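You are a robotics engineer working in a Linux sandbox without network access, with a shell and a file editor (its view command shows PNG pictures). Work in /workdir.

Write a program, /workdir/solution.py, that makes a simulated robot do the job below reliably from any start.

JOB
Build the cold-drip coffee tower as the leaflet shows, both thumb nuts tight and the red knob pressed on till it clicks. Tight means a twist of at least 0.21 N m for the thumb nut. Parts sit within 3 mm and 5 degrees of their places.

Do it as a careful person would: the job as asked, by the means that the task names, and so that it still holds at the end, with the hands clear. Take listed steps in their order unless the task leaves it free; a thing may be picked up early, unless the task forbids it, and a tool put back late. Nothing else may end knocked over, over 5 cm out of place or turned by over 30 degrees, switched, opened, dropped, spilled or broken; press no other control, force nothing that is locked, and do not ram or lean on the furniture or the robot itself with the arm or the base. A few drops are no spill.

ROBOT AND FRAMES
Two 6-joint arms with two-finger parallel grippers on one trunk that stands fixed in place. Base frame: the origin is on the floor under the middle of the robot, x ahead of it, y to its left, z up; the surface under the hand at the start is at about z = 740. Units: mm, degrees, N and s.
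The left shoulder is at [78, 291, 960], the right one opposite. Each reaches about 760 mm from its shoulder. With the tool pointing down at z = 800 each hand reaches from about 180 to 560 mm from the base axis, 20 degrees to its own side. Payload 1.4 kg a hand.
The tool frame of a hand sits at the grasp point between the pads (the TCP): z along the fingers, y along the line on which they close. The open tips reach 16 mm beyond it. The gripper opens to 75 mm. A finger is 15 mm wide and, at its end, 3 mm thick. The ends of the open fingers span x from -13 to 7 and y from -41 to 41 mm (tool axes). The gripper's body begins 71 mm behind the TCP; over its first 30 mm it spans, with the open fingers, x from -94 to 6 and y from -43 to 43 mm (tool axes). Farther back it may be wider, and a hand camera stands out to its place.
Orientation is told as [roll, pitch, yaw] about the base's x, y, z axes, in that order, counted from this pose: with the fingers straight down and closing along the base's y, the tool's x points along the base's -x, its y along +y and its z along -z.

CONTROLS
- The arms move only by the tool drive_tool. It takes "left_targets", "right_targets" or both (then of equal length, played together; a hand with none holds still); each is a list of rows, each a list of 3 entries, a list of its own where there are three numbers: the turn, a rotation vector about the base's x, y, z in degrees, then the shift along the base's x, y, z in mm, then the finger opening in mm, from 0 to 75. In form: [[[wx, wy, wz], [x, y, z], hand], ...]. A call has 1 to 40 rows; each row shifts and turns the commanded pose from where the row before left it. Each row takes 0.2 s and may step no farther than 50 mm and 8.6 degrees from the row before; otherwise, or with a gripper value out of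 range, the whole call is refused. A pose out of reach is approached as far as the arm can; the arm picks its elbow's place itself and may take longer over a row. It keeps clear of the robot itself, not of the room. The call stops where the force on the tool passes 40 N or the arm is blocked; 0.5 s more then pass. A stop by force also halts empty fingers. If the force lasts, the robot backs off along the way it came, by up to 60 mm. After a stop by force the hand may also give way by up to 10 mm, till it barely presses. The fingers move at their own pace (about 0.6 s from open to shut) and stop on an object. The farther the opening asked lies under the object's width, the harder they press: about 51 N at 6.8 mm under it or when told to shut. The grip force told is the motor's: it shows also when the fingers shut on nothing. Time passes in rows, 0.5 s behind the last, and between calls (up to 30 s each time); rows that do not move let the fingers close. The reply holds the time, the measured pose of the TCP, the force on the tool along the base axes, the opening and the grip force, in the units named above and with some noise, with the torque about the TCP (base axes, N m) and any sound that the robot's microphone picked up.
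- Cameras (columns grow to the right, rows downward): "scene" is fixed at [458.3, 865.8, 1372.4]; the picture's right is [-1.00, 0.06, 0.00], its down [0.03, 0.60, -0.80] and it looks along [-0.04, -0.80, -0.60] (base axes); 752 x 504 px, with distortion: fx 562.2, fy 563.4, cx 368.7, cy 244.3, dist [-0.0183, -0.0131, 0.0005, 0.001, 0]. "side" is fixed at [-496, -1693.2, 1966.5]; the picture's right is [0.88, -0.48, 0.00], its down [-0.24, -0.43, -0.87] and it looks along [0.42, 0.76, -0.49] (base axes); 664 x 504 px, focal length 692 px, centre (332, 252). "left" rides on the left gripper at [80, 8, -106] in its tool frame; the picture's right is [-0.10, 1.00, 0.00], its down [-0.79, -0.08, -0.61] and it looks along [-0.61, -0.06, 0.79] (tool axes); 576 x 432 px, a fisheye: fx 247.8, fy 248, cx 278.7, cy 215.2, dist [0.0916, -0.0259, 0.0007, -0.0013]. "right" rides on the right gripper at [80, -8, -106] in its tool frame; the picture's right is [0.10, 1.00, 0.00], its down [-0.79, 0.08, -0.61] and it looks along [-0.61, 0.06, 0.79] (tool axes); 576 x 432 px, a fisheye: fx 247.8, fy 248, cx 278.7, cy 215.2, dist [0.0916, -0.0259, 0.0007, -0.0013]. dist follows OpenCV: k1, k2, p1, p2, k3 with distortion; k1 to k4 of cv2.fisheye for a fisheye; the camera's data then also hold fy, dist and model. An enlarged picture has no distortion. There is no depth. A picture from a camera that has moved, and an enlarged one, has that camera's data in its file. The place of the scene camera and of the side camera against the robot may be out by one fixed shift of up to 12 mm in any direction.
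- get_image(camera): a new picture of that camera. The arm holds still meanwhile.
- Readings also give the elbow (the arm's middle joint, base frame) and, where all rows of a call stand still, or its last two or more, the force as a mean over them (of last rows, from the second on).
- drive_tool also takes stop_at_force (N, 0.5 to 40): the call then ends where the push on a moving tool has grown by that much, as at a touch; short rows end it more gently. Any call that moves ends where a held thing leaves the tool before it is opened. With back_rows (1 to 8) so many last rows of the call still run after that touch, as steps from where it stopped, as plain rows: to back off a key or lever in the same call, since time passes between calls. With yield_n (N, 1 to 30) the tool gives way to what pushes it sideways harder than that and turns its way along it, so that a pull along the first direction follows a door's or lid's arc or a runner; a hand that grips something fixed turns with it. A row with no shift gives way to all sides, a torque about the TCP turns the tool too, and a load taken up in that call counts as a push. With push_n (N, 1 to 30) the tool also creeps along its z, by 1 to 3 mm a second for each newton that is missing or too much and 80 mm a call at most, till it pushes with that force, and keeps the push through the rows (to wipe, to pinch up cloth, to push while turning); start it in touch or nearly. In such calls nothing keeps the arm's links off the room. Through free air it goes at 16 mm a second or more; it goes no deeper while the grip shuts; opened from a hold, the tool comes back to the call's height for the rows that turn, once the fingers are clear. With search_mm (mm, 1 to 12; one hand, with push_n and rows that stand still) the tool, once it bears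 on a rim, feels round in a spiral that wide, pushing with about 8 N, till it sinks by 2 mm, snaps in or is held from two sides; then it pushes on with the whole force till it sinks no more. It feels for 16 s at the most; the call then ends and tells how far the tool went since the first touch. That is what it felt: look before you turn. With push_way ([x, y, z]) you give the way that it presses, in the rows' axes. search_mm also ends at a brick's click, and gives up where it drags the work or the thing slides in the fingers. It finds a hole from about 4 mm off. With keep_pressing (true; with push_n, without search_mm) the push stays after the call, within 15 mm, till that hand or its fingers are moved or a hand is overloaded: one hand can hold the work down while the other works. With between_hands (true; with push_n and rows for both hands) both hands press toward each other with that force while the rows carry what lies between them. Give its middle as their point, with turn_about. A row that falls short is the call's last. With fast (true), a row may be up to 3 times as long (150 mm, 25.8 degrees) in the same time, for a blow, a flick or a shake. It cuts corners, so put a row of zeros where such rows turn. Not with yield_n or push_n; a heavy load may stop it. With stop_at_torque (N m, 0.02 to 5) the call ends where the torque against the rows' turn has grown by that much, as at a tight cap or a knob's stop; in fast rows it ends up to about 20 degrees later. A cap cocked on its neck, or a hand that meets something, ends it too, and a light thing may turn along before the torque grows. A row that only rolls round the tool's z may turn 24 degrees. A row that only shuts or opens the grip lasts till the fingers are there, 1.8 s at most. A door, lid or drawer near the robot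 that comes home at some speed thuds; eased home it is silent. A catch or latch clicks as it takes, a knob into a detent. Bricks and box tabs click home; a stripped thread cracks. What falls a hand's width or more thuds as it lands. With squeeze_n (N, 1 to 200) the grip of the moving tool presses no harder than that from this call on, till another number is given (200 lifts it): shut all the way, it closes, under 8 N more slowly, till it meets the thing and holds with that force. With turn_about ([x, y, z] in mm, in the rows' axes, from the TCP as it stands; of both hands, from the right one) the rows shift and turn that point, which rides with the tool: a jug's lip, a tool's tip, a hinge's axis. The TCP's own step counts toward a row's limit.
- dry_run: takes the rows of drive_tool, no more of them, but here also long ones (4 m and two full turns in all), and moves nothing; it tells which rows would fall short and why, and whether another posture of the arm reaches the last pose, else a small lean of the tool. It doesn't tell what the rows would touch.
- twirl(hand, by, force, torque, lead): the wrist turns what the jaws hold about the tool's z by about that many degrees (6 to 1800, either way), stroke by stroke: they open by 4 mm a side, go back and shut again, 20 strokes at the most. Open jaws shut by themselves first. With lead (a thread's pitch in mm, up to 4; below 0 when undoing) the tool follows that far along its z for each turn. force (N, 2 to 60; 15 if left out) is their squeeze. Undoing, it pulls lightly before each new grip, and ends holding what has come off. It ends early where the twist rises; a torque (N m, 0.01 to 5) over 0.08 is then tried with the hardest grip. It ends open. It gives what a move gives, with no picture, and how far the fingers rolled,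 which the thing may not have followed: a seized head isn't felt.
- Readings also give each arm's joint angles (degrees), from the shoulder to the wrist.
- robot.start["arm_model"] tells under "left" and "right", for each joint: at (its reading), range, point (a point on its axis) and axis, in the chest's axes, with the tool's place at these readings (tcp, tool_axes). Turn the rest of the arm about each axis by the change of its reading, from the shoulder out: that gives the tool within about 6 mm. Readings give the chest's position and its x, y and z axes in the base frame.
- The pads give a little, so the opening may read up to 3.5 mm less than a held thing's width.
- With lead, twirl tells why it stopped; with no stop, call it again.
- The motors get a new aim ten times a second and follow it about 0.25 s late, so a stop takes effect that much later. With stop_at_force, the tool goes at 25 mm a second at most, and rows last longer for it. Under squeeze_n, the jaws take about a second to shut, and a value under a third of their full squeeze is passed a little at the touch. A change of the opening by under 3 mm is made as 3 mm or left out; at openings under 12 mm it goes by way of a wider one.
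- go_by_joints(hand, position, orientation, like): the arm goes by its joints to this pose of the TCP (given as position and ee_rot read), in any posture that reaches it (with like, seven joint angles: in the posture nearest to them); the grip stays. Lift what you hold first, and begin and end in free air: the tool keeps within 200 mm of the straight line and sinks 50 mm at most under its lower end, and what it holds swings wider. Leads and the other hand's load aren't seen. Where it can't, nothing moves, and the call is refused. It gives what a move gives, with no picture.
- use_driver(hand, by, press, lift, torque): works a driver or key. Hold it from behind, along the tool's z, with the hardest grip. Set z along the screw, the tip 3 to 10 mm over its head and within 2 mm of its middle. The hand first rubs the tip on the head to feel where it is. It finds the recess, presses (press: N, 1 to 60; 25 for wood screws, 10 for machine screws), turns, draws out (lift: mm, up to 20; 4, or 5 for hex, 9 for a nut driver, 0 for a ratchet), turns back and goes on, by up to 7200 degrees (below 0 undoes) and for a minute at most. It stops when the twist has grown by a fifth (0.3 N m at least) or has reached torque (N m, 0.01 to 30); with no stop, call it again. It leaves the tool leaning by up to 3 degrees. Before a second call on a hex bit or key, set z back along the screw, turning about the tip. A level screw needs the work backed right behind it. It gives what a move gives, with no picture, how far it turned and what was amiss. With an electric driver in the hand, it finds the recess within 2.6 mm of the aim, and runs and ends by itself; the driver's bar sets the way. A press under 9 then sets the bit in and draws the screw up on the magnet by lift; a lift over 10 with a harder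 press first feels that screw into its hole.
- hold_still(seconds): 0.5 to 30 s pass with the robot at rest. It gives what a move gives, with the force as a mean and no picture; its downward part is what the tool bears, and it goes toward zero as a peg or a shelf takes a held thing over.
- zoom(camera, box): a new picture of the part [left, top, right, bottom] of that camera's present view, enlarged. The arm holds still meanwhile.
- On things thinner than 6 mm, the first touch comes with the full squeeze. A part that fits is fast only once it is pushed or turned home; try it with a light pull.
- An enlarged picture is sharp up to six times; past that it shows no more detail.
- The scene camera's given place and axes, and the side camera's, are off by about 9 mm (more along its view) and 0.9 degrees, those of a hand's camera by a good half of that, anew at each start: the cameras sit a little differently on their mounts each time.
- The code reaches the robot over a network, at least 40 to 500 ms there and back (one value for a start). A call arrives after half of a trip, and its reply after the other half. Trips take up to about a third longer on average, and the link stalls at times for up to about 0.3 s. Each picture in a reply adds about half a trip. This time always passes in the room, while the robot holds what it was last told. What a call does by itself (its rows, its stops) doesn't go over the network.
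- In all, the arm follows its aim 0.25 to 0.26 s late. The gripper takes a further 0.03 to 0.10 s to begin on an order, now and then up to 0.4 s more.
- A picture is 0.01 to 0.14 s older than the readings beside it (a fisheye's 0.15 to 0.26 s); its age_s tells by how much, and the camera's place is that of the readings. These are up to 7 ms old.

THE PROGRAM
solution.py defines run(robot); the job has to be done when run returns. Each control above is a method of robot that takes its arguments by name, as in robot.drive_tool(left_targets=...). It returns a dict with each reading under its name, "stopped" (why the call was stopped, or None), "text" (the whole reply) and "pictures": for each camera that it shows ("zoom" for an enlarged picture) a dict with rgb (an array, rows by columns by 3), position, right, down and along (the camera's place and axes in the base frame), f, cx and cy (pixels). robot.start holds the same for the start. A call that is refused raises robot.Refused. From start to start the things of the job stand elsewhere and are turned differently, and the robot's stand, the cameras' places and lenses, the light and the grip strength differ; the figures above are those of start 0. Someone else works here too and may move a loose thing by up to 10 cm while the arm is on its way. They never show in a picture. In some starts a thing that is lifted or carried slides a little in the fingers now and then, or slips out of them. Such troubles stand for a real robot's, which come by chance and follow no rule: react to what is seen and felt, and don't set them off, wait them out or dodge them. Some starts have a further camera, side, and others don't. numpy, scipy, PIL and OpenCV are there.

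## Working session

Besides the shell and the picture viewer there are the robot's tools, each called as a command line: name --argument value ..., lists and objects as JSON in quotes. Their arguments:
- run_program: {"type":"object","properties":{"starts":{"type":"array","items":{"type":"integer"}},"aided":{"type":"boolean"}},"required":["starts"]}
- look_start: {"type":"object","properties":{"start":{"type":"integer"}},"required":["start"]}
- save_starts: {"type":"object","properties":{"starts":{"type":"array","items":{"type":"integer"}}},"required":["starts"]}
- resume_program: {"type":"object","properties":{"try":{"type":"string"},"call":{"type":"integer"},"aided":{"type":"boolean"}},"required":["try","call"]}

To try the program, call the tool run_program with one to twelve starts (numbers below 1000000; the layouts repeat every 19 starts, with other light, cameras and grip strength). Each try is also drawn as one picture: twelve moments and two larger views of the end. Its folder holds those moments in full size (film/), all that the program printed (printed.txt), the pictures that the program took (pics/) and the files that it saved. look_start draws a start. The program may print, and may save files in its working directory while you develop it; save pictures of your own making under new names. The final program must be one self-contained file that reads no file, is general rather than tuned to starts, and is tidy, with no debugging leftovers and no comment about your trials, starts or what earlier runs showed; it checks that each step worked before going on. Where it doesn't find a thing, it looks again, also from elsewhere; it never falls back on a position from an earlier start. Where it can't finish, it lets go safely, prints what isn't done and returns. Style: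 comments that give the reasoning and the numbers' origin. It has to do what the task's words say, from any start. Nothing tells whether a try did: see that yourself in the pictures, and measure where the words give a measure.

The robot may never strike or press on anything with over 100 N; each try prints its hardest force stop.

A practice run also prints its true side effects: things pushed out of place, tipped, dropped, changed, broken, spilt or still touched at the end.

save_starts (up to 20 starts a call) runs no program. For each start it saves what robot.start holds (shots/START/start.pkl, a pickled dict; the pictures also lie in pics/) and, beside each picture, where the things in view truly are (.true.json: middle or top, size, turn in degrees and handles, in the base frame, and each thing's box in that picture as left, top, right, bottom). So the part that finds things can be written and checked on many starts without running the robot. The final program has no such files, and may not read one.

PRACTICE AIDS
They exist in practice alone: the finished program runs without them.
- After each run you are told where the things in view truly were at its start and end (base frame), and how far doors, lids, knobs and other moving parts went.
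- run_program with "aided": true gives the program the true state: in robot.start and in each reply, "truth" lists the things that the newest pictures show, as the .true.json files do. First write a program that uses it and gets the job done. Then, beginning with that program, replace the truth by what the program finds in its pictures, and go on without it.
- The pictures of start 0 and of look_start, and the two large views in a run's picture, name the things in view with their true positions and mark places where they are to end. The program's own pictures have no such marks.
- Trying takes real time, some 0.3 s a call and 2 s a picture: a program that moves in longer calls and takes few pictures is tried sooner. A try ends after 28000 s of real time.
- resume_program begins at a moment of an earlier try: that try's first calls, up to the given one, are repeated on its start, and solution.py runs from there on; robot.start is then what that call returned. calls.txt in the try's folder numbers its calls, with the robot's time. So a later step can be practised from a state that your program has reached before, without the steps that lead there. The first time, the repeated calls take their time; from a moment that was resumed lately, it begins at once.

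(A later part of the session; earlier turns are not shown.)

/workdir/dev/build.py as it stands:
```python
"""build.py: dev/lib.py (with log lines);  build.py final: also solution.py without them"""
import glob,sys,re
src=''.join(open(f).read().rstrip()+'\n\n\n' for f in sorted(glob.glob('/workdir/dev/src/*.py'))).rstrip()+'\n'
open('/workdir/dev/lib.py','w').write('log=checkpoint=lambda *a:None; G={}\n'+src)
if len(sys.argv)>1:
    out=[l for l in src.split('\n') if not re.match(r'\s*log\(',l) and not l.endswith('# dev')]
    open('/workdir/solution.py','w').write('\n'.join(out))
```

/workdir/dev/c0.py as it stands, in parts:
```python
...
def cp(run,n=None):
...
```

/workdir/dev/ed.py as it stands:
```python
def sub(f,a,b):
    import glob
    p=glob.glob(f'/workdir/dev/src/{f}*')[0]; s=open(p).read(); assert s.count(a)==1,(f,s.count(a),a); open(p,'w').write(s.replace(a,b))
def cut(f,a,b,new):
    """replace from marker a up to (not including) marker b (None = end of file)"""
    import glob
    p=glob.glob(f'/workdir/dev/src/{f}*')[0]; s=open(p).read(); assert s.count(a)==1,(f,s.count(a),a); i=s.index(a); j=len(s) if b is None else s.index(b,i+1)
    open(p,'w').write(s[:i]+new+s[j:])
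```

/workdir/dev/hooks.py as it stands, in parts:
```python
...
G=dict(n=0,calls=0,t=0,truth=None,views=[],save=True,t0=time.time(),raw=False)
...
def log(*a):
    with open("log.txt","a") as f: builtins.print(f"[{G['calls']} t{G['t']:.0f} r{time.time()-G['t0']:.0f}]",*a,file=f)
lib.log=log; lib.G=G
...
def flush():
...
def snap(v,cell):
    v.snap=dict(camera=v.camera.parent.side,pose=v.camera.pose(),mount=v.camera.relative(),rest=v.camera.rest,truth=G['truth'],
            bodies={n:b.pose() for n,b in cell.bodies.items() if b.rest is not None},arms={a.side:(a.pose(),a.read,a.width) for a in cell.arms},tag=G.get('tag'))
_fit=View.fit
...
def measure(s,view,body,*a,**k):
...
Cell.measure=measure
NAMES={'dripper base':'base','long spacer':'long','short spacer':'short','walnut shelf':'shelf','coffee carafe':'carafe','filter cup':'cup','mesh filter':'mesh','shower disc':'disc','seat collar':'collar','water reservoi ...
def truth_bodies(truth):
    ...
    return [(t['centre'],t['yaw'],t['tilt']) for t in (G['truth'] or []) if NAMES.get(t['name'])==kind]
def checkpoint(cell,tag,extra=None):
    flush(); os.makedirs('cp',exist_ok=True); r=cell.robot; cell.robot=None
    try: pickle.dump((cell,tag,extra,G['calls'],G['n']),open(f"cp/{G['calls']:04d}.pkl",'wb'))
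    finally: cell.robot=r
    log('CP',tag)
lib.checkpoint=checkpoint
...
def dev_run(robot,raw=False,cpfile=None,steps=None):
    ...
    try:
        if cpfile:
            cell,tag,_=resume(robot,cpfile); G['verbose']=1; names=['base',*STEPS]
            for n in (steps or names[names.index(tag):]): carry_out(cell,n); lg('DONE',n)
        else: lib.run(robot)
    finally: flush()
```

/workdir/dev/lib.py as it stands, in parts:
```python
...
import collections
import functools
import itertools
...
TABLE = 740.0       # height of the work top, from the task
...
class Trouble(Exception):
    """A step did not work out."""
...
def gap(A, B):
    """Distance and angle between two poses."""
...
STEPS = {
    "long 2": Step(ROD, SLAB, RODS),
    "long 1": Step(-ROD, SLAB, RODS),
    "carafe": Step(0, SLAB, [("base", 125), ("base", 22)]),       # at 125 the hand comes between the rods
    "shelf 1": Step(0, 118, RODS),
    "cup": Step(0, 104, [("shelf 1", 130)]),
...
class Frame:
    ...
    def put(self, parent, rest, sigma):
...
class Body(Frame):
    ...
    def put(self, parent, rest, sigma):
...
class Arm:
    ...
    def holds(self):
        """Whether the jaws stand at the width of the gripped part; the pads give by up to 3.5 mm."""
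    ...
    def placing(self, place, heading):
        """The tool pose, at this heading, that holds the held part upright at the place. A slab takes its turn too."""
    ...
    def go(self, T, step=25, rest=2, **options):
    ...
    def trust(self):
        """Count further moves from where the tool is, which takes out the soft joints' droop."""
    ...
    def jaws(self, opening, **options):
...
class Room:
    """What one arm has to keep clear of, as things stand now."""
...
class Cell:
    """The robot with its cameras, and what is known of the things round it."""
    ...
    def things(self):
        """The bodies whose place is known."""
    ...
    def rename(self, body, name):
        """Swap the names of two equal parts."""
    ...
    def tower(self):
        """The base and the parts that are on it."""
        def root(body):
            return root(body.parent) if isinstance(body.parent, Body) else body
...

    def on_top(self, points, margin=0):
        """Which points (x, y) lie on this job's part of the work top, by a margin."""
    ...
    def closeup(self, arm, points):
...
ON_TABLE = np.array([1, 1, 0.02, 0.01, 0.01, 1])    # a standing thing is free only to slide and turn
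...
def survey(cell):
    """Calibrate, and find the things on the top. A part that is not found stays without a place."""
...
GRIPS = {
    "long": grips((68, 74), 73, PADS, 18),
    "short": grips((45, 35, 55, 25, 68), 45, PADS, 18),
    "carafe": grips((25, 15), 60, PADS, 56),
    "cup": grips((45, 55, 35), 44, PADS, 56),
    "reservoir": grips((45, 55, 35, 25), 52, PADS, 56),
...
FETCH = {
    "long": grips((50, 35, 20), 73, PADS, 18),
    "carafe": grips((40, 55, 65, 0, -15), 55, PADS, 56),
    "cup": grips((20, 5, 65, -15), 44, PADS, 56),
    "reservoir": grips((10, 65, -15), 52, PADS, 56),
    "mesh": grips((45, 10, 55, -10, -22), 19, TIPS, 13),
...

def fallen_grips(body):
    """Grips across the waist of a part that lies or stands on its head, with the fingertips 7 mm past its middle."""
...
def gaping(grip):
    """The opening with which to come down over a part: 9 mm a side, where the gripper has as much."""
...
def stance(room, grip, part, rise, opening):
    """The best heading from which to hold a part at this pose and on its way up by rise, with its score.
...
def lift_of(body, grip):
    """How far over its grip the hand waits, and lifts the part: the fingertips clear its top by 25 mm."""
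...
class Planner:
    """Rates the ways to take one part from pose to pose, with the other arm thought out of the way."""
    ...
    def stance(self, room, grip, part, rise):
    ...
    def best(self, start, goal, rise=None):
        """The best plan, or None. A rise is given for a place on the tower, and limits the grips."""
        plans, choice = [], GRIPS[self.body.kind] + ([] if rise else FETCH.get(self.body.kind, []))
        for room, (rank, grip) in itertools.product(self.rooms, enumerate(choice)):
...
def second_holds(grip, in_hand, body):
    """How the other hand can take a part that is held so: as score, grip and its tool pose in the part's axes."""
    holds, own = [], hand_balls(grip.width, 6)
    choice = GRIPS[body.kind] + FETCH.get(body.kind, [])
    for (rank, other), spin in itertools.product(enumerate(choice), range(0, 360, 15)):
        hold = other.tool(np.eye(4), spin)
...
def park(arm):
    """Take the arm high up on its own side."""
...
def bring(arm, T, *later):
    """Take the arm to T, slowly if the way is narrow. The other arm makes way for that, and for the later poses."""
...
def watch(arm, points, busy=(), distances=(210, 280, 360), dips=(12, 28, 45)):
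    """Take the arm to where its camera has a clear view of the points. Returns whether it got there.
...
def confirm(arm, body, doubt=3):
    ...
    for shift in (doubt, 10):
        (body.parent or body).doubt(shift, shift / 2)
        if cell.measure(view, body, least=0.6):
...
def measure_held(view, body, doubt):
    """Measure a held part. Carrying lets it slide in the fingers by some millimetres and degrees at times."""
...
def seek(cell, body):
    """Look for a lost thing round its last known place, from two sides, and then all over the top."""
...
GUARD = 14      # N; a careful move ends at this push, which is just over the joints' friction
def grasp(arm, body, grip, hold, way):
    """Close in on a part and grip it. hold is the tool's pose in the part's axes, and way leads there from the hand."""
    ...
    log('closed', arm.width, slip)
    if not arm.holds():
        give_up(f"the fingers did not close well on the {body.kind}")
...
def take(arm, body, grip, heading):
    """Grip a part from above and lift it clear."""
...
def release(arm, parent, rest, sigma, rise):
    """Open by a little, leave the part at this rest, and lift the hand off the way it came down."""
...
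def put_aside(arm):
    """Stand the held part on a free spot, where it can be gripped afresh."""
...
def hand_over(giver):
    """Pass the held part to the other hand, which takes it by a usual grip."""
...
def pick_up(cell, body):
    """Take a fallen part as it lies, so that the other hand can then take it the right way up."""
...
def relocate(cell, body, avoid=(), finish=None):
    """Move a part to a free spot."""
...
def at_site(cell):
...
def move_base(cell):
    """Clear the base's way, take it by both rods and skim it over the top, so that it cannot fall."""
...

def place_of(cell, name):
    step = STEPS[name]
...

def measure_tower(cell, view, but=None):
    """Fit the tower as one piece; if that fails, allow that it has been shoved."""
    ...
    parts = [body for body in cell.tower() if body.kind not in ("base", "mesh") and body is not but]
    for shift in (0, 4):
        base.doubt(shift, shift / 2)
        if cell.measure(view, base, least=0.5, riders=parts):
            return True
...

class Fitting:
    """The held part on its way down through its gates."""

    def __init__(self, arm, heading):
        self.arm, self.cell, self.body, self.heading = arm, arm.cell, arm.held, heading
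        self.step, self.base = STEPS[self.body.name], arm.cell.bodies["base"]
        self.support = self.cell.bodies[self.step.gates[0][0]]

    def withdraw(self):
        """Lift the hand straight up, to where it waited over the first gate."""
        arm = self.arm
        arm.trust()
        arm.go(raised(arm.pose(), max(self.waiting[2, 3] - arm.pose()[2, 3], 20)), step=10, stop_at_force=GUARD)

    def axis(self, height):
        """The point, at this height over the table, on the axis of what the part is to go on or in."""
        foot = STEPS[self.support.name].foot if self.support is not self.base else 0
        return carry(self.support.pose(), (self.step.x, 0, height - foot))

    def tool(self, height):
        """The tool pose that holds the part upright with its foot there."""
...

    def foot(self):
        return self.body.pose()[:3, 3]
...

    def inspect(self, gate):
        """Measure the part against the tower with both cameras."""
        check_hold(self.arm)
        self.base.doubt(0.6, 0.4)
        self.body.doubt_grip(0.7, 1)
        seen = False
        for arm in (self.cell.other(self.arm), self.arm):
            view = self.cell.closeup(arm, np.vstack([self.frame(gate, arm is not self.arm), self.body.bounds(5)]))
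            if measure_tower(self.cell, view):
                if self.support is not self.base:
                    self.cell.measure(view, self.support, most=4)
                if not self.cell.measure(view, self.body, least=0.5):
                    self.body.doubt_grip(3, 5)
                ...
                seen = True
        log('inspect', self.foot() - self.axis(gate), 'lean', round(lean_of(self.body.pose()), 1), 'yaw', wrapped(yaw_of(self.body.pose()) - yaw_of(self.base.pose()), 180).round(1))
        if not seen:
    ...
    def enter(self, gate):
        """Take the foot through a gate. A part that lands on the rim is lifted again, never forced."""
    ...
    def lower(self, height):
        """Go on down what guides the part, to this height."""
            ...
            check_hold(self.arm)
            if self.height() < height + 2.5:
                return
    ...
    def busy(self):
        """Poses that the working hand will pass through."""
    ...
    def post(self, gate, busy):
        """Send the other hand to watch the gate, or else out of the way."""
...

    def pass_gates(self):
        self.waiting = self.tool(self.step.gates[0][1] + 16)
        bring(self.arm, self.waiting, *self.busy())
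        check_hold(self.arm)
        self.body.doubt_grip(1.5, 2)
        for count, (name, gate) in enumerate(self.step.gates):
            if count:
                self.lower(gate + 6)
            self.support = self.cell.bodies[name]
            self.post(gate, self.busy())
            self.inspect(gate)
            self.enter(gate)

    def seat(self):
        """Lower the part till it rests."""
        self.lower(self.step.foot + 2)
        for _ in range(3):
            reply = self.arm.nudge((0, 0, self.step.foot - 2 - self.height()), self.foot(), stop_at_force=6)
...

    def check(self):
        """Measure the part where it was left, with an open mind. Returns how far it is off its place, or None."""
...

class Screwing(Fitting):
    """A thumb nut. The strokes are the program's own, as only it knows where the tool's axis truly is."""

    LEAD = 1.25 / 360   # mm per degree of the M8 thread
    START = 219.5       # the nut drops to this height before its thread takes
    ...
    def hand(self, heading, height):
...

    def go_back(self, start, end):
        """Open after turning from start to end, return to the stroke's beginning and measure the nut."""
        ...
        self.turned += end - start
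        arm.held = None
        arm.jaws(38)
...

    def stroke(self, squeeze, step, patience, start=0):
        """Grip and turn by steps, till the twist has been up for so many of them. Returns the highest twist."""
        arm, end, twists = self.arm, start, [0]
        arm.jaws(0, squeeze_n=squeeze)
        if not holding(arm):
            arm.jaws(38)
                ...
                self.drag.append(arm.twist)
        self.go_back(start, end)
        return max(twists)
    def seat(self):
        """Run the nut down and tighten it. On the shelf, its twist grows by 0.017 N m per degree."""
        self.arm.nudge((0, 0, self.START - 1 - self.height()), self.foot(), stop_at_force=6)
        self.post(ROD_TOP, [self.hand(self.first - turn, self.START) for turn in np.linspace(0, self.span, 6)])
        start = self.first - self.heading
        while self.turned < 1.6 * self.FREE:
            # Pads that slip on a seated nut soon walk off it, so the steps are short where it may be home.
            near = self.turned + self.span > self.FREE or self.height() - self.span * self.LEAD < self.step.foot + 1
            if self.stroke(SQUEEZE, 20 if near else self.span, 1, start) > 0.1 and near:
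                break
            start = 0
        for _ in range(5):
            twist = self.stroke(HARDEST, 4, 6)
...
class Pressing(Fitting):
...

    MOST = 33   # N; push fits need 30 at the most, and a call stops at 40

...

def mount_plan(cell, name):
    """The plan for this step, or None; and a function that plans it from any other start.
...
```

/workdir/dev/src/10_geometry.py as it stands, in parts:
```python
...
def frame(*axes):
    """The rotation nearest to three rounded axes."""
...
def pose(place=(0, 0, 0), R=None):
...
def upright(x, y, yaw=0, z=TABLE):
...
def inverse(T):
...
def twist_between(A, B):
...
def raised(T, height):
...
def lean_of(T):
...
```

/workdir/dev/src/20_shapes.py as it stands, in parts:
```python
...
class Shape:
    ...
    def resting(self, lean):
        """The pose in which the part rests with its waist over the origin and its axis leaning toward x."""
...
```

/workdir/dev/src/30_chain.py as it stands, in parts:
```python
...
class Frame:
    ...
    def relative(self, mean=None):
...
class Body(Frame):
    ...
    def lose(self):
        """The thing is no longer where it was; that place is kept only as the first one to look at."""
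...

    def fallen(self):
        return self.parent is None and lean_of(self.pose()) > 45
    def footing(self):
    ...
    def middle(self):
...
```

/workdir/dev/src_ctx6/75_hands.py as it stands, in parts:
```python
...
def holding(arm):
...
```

```bash
cd /workdir; cat > /tmp/e.py <<'E'
import sys; sys.path.insert(0,'/workdir/dev')
from ed import *
sub('30','''    def fallen(self):''','''    def root(self):
        """What the thing ultimately rides on: a thing that rests on the table (itself, maybe), or an arm."""
        return self.parent.root() if isinstance(self.parent, Body) else self.parent or self

    def fallen(self):''')
cut('60','        def root(body):','    def on_top','''        return [body for body in self.things() if body.root() is self.bodies["base"]]

''')
sub('72','(body.parent or body).doubt(shift, shift / 2)','body.root().doubt(shift, shift / 2)')
sub('70','''def fallen_grips(body):''','''def usual_grips(body):
    return GRIPS[body.kind] + FETCH.get(body.kind, [])


def fallen_grips(body):''')
sub('70','''    choice = GRIPS[body.kind] + FETCH.get(body.kind, [])
    for (rank, other), spin in itertools.product(enumerate(choice), range''','''    for (rank, other), spin in itertools.product(enumerate(usual_grips(body)), range''')
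sub('70','GRIPS[self.body.kind] + ([] if rise else FETCH.get(self.body.kind, []))','GRIPS[self.body.kind] if rise else usual_grips(self.body)')
sub('80','''    for shift in (0, 4):''','''    for shift in (0, 4, 15):''')
sub('80','''        if cell.measure(view, base, least=0.5, riders=parts):''','''        if cell.measure(view, base, least=0.5 + shift / 100, riders=parts):''')
cut('80','class Fitting:','    def axis(','''class Fitting:
    """The held part on its way down through its gates."""

    DRIVEN = False      # whether the part needs more than its weight to go home

    def __init__(self, arm, heading):
        self.arm, self.cell, self.body, self.heading = arm, arm.cell, arm.held, heading
        self.step, self.base = STEPS[self.body.name], arm.cell.bodies["base"]
        self.support = self.cell.bodies[self.step.gates[0][0]]
        self.waiting = self.tool(self.step.gates[0][1] + 20)

    def withdraw(self):
        """Lift the hand straight up, to where it waited over the first gate."""
        arm = self.arm
        arm.trust()
        arm.go(raised(arm.pose(), max(self.waiting[2, 3] - arm.pose()[2, 3], 0)), step=10, stop_at_force=GUARD)

''')
cut('80','    def tool(self, height):','    def foot(','''    def place(self, height):
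        """The part's pose with its foot at this height on the axis."""
        return pose(self.axis(height), self.base.pose()[:3, :3])

    def tool(self, height):
        return self.arm.placing(self.place(height), self.heading)

''')
cut('80','        check_hold(self.arm)\n        self.base.doubt(0.6, 0.4)','        log(\'inspect\'','''        self.base.doubt(0.6, 0.4)
        seen = False
        for arm in (self.cell.other(self.arm), self.arm):
            view = self.cell.closeup(arm, np.vstack([self.frame(gate, arm is not self.arm), self.body.bounds(5)]))
            if measure_tower(self.cell, view):
                if self.support is not self.base:
                    self.cell.measure(view, self.support, most=4)
                seen |= measure_held(view, self.body, 0 if seen else doubt)
''')
sub('80','def inspect(self, gate):','def inspect(self, gate, doubt=0.7):')
sub('80','''            check_hold(self.arm)
            if self.height() < height''','''            if self.height() < height''')
cut('80','    def pass_gates(self):','    def seat(self):\n        """Lower the part till','''    def pass_gates(self):
        for count, (name, gate) in enumerate(self.step.gates):
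            if count:
                self.lower(gate + 6)
            self.support = self.cell.bodies[name]
            self.post(gate, self.busy())
            self.inspect(gate, 2 if count else 4)
            if not count and self.has_slid():
                raise Trouble(f"the {self.body.kind} has slid in the fingers")
            self.enter(gate)

    def has_slid(self):
        """Whether the hand is too far off its planned pose to be sure of its room. Round the valve rod there is plenty."""
        distance, angle = gap(self.tool(0), self.arm.grip.tool(self.place(0), self.heading))
        return self.body.kind != "valve" and (distance > 6 or angle > 8)

''')
cut('80','    def check(self):','class Screwing','''    def rest(self):
        """The part's place on its support."""
        return inverse(self.support.pose()) @ pose(self.axis(self.step.foot), self.support.pose()[:3, :3])

    def let_go(self):
        rise = max(self.step.gates[0][1] + 12 - self.step.foot, lift_of(self.body, self.arm.grip))
        self.base.doubt(0.5, 0.3)
        release(self.arm, self.support, self.rest(), np.full(6, 0.3), rise)

    def find(self):
        """Measure the loose part at its place, with an open mind. It counts as lost if it is not about there."""
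        cell, body = self.cell, self.body
        body.put(self.support, self.rest(), [1.5, 1.5, 3, 3, 3, 1])
        self.base.doubt(0.6, 0.4)
        for moved in (False, True):
            if moved:
                watch(cell.other(self.arm), body.bounds(5))
            seen = False
            for arm in (cell.other(self.arm), self.arm):
                view = cell.closeup(arm, np.vstack([self.frame(self.step.foot, arm is not self.arm), body.bounds(5)]))
                seen |= measure_tower(cell, view, but=body) and cell.measure(view, body, least=0.5)
            log('check', seen, twist_between(self.rest(), body.relative()), np.sqrt(np.diag(cell.belief.cov)[body.slot]))
            if seen and self.height() > self.step.foot - 3:     # a lower fit has taken the support for the part
                return True
        body.lose()
        return False

    def in_place(self):
        """The task's 3 mm and 5 degrees. What it sits in centres the part, so only height and lean can be wrong."""
        return self.height() < self.step.foot + 3 and lean_of(self.body.pose()) < 5

    def regrip(self):
        """Take hold of the part again where it sits on the tower."""
        arm, body = self.arm, self.body
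        T, lift = arm.grip.tool(self.place(self.height()), self.heading), lift_of(body, arm.grip)
        arm.jaws(gaping(arm.grip))
        arm.trust()
        arm.go(raised(T, lift), step=10, stop_at_force=GUARD)
        grasp(arm, body, arm.grip, inverse(body.pose()) @ T, (0, 0, -lift))

    def complete(self):
        """Finish the step, with the part held over its first gate or already on the tower."""
        if self.arm.held:
            self.pass_gates()
        elif self.DRIVEN or not self.in_place():
            self.regrip()
        else:
            return
        self.seat()
        self.let_go()
        if not (self.find() and self.in_place()):
            raise Trouble(f"the {self.body.kind} does not sit in its place")


''')
sub('80','''    LEAD = 1.25''','''    DRIVEN = True
    LEAD = 1.25''')
sub('80','''    MOST = 33 ''','''    DRIVEN = True
    MOST = 33 ''')
cut('80','    def go_back(','        arm.held = None','''    def go_back(self, end, turned):
        """Open at this point of the stroke, having turned so far; return to its beginning and measure the nut."""
        arm, cell = self.arm, self.cell
        height = max(min(self.height(), self.START) - turned * self.LEAD, self.step.foot)
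        self.turned += turned
''')
sub('80','def stroke(self, squeeze, step, patience, start=0):','def stroke(self, squeeze, step, patience):')
sub('80','self.arm, start, [0]','self.arm, 0, [0]')
sub('80','if not holding(arm):','if not arm.holds():')
sub('80','self.go_back(start, end)','self.go_back(end, end)')
sub('80','''(0, 0, self.START - 1 - self.height()), self''','''(0, 0, min(self.START - 1 - self.height(), 0)), self''')
sub('80','''        start = self.first - self.heading
''','''        self.go_back(self.first - self.heading, 0)
''')
sub('80','''1, start) > 0.1 and near:
                break
            start = 0
''','''1) > 0.1 and near:
                break
''')
cut('80','def mount_plan(',None,'''def way_onto(cell, name):
    """A step's place on the tower, and how high over it the part has to come in."""
    step = STEPS[name]
    return cell.bodies["base"].pose() @ pose((step.x, 0, step.foot)), step.gates[0][1] + 12 - step.foot


def mount_plan(cell, name):
    """The plan for this step, or None; and a function that plans it from any other start.

    Of two equal parts, the one that is easier to take gets the step's name.
    """
    (goal, rise), options = way_onto(cell, name), []
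    for body in cell.things():
        if body.kind == cell.bodies[name].kind and body not in cell.tower():
            planner = Planner(cell, body)
            plan = planner.best(body.pose(), goal, rise)
            options.append((plan.score if plan else -gap(body.pose(), goal)[0], plan, planner))
    _, plan, planner = max(options, key=lambda option: option[0])
    cell.rename(planner.body, name)
    return plan, lambda start: planner.best(start, goal, rise)


def fetch(cell, name):
    """Get the step's part into a hand that can take it to its place. Returns that arm and its heading there."""
    for arm in cell.arms:
        if arm.held:
            heading = stance(Room(arm, [arm.held], alone=True), arm.grip, *way_onto(cell, name), arm.grip.width + 6)[1]
            if heading is None:
                raise Trouble(f"the {arm.side} arm cannot take the {arm.held.kind} to its place")
            return arm, heading
    for _ in range(3):
        plan, finish = mount_plan(cell, name)
        if plan:
            log('plan', name, round(plan.score, 1), plan.arm.side, plan[2:])
            take(plan.arm, cell.bodies[name], plan.grip, plan.take)
            return plan.arm, plan.give
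        relocate(cell, cell.bodies[name], finish=finish)
    raise Trouble(f"no arm can take the {cell.bodies[name].kind} to its place")


def mount(cell, name):
    """Put a part in its place. One that slips over the tower may well drop onto its place all the same."""
    arm, heading = fetch(cell, name)
    fitting = {"nut": Screwing, "knob": Pressing}.get(arm.held.kind, Fitting)(arm, heading)
    bring(arm, fitting.waiting, *fitting.busy())
    for tries_left in (2, 1, 0):
        try:
            return fitting.complete()
        except Trouble as trouble:
            log('TROUBLE fitting', trouble)
            fitting.withdraw()
            if not tries_left or (arm.held and fitting.has_slid()) or (fitting.body.lost and not fitting.find()):
                raise


# ---------------------------------------------------------------------------
# The job
# ---------------------------------------------------------------------------

def free_hands(cell):
    """Stand any held part on the table, the right way up. The valve rod cannot stand, so it stays in the hand."""
    for arm in cell.arms:
        if arm.held and arm.grip not in usual_grips(arm.held):
            hand_over(arm)
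    for arm in cell.arms:
        if arm.held and arm.held.kind != "valve":
            put_aside(arm)


def tidy(cell, name):
    """Before a step: find what is lost, right what has fallen, and have the bare base at its site."""
    free_hands(cell)
    for body in cell.bodies.values():
        if body.lost:
            seek(cell, body)
        if body.fallen() and (body.kind != "valve" or name == "valve"):
            pick_up(cell, body)
            free_hands(cell)
    if len(cell.tower()) == 1 and not at_site(cell):
        move_base(cell)


def carry_out(cell, name):
    """Do one step; after a mishap, sort things out and begin it again."""
    for tries_left in reversed(range(10)):
        checkpoint(cell, name)  # dev
        try:
            tidy(cell, name)
            return mount(cell, name)
        except Trouble as trouble:
            log('TROUBLE', name, trouble)
            if not tries_left or cell.bodies[name] in cell.tower():
                raise


def clear_away(arm):
    """Take the hand out of the way. A part that it still holds is put aside, or at least lowered till it touches."""
    with contextlib.suppress(Trouble):
        if arm.held:
            put_aside(arm)
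    with contextlib.suppress(Trouble):
        if arm.held:
            drop = arm.held.middle()[2] - TABLE
            arm.trust()
            arm.go(raised(arm.pose(), -drop), step=5, stop_at_force=6)
            release(arm, None, arm.held.pose(), ON_TABLE, drop)
        park(arm)


def run(robot):
    cell, steps = Cell(robot), list(STEPS)
    try:
        survey(cell)
        while steps:
            carry_out(cell, steps[0])
            log('DONE', steps[0])
            steps.pop(0)
    except Trouble as trouble:
        print(f"Stopped: {trouble}. Not done: {', '.join(steps)}.")
    for arm in cell.arms:
        clear_away(arm)
''')
cut('80','def place_of(','def measure_tower','')
sub('00','import functools','import contextlib\nimport functools')
s=open('/workdir/dev/hooks.py').read()
s=s.replace("if b.rest is not None}","if not b.lost}").replace("names=['base',*STEPS]","names=list(STEPS)")
s=s.replace('''r{time.time()-G['t0']:.0f}]"''','''r{time.time()-G['t0']:.0f}]"''')
s=s.replace("    finally: flush()","    finally:\n        flush(); import resource; u=resource.getrusage(0); _log('USAGE cpu',round(u.ru_utime+u.ru_stime),'MB',u.ru_maxrss//1024)")
s=s.replace("def checkpoint(cell,tag,extra=None):\n","def checkpoint(cell,tag,extra=None):\n    if tag in('seek','examine'):\n        if not G['save']: return\n        extra=(*extra,G['truth'])\n")
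s=s.replace('''open(f"cp/{G['calls']:04d}.pkl",'wb')''','''open(f"cp/{G['calls']:04d}.{tag if tag in('seek','examine') else 'pkl'}",'wb')''')
s=s.replace("    log('CP',tag)","    if tag not in('seek','examine'): log('CP',tag)")
open('/workdir/dev/hooks.py','w').write(s)
E
python3 /tmp/e.py; python3 dev/build.py; cat > /tmp/a.py <<'E'
import sys,time; sys.path.insert(0,'/workdir/dev')
from c0 import *
cell,tag,_=cp('028_start23',126)
def upgrade(cell):
    cell.chance=np.random.default_rng(0)
    for b in cell.bodies.values(): b.lost=b.rest is None
upgrade(cell)
for name in ('knob','nut 1','lid','mesh','cup','reservoir','carafe','long 1','short 1','valve'):
    body=cell.bodies[name]
    for lean in body.shape.leans[1:]:
        body.put(None,upright(450,0)@body.shape.resting(lean),np.ones(6))
        out=[]; t=time.time()
        for g in fallen_grips(body):
            for h in ((0,180) if g.turn==0 else (0,)):
                hs=second_holds(g,inverse(g.tool(body.footing(),h))@body.pose(),body)
                out.append(f"{g.tilt}{'r' if h else ''}:{len(hs)}/{hs[0][0] if hs else 0:.0f}")
        print(name,lean,round(g.tip,1),' '.join(out),round((time.time()-t)/len(out),2))
E
python3 /tmp/a.py
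```

```text
knob 90 5.0 20:0/0 20r:0/0 5:0/0 5r:4/2 42:4/2 42r:0/0 48:10/3 48r:0/0 -10:0/0 -10r:14/5 -22:0/0 -22r:25/7 32:0/0 32r:0/0 0.46
knob 180 1 20:25/8 5:25/7 42:25/8 48:25/8 -10:25/6 -22:25/6 32:25/8 1.26
nut 1 90 7.0 20:0/0 20r:0/0 5:0/0 5r:4/3 42:2/2 42r:0/0 48:8/3 48r:0/0 -10:0/0 -10r:24/5 -22:0/0 -22r:25/7 32:0/0 32r:0/0 0.31
nut 1 180 1 20:25/8 5:25/8 42:25/8 48:25/8 -10:25/8 -22:25/7 32:25/8 1.02
lid 90 21.0 20:8/8 20r:20/6 5:0/0 5r:25/8 42:25/8 42r:0/0 48:25/8 48r:0/0 -10:0/0 -10r:25/8 -22:0/0 -22r:25/8 32:25/8 32r:0/0 0.57
lid 180 1 20:25/8 5:25/8 42:25/8 48:25/8 -10:25/8 -22:25/8 32:25/8 1.58
mesh 125.5 13.4 20:25/8 20r:25/8 5:25/8 5r:25/8 42:25/8 42r:25/8 48:25/8 48r:25/8 -10:25/8 -10r:25/8 -22:25/8 -22r:25/8 32:25/8 32r:25/8 1.6
mesh 180 19.0 20:25/8 5:25/8 42:25/8 48:25/8 -10:25/8 -22:25/8 32:25/8 1.5
cup 90 21.4 20:8/7 20r:14/5 5:0/0 5r:25/8 42:25/8 42r:0/0 48:25/8 48r:0/0 -10:0/0 -10r:25/8 -22:0/0 -22r:25/8 32:25/8 32r:0/0 0.47
cup 180 13.0 20:25/8 5:25/8 42:25/8 48:25/8 -10:25/8 -22:25/8 32:25/8 1.19
reservoir 90 21.4 20:12/7 20r:16/6 5:0/0 5r:25/8 42:25/8 42r:0/0 48:25/8 48r:0/0 -10:0/0 -10r:25/8 -22:0/0 -22r:25/8 32:25/8 32r:0/0 0.53
reservoir 180 20.0 20:25/8 5:25/8 42:25/8 48:25/8 -10:25/8 -22:25/8 32:25/8 1.24
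carafe 90 21.1 20:25/8 20r:25/8 5:12/7 5r:25/8 42:25/8 42r:1/2 48:25/8 48r:0/0 -10:0/0 -10r:25/8 -22:0/0 -22r:25/8 32:25/8 32r:5/6 0.88
carafe 180 27.5 20:25/8 5:25/8 42:25/8 48:25/8 -10:25/8 -22:25/8 32:25/8 1.53
long 1 90 2.0 20:25/8 20r:25/8 5:20/7 5r:25/8 42:25/8 42r:8/6 48:25/8 48r:2/4 -10:1/2 -10r:25/8 -22:0/0 -22r:25/8 32:25/8 32r:25/8 0.6
short 1 90 2.0 20:6/3 20r:25/5 5:0/0 5r:25/7 42:25/7 42r:0/0 48:25/8 48r:0/0 -10:0/0 -10r:25/8 -22:0/0 -22r:25/8 32:25/4 32r:1/3 0.47
valve 90 1 20:25/8 20r:25/8 5:25/8 5r:25/8 42:25/8 42r:3/8 48:25/8 48r:0/0 -10:17/8 -10r:25/8 -22:2/3 -22r:25/8 32:25/8 32r:14/8 0.39
```

```bash
cd /workdir; wc -l dev/src/*.py dev/*.py; ls runs | tail -20
```

```text
    19 dev/src/00_head.py
   186 dev/src/10_geometry.py
   182 dev/src/20_shapes.py
   191 dev/src/30_chain.py
   174 dev/src/40_vision.py
   164 dev/src/45_search.py
   148 dev/src/50_arm.py
   254 dev/src/60_room.py
   157 dev/src/65_survey.py
   280 dev/src/70_plan.py
   174 dev/src/72_looking.py
   221 dev/src/75_hands.py
   449 dev/src/80_tower.py
     7 dev/build.py
    17 dev/c0.py
    18 dev/d1.py
    22 dev/d2.py
    28 dev/dim8.py
    88 dev/dims.py
    16 dev/dims2.py
    19 dev/dims3.py
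    20 dev/dims4.py
     5 dev/dims5.py
    53 dev/dims6.py
    11 dev/dims7.py
     8 dev/ed.py
    24 dev/f1.py
    48 dev/ft.py
    16 dev/g1.py
   141 dev/hooks.py
    65 dev/k0.py
  2612 dev/lib.py
    29 dev/m1.py
    39 dev/m2.py
    56 dev/m3.py
    43 dev/m4.py
    46 dev/mock.py
    16 dev/mont.py
    14 dev/o1.py
     8 dev/o2.py
    16 dev/o3.py
    16 dev/p1.py
    19 dev/p2.py
     7 dev/p3.py
    35 dev/p4.py
    25 dev/p5.py
    36 dev/rp.py
     4 dev/sol_run.py
     8 dev/sol_steps.py
     9 dev/sv.py
    17 dev/t1.py
    83 dev/v0.py
  6343 total
018_start10
018_start3
019_start10
020_start10
021_start10
021_start3
022_start10
023_start10
024_start10
025_start10
026_start10
027_start10
028_start0
028_start20
028_start21
028_start23
028_start24
028_start25
029_start10
030_start10
```

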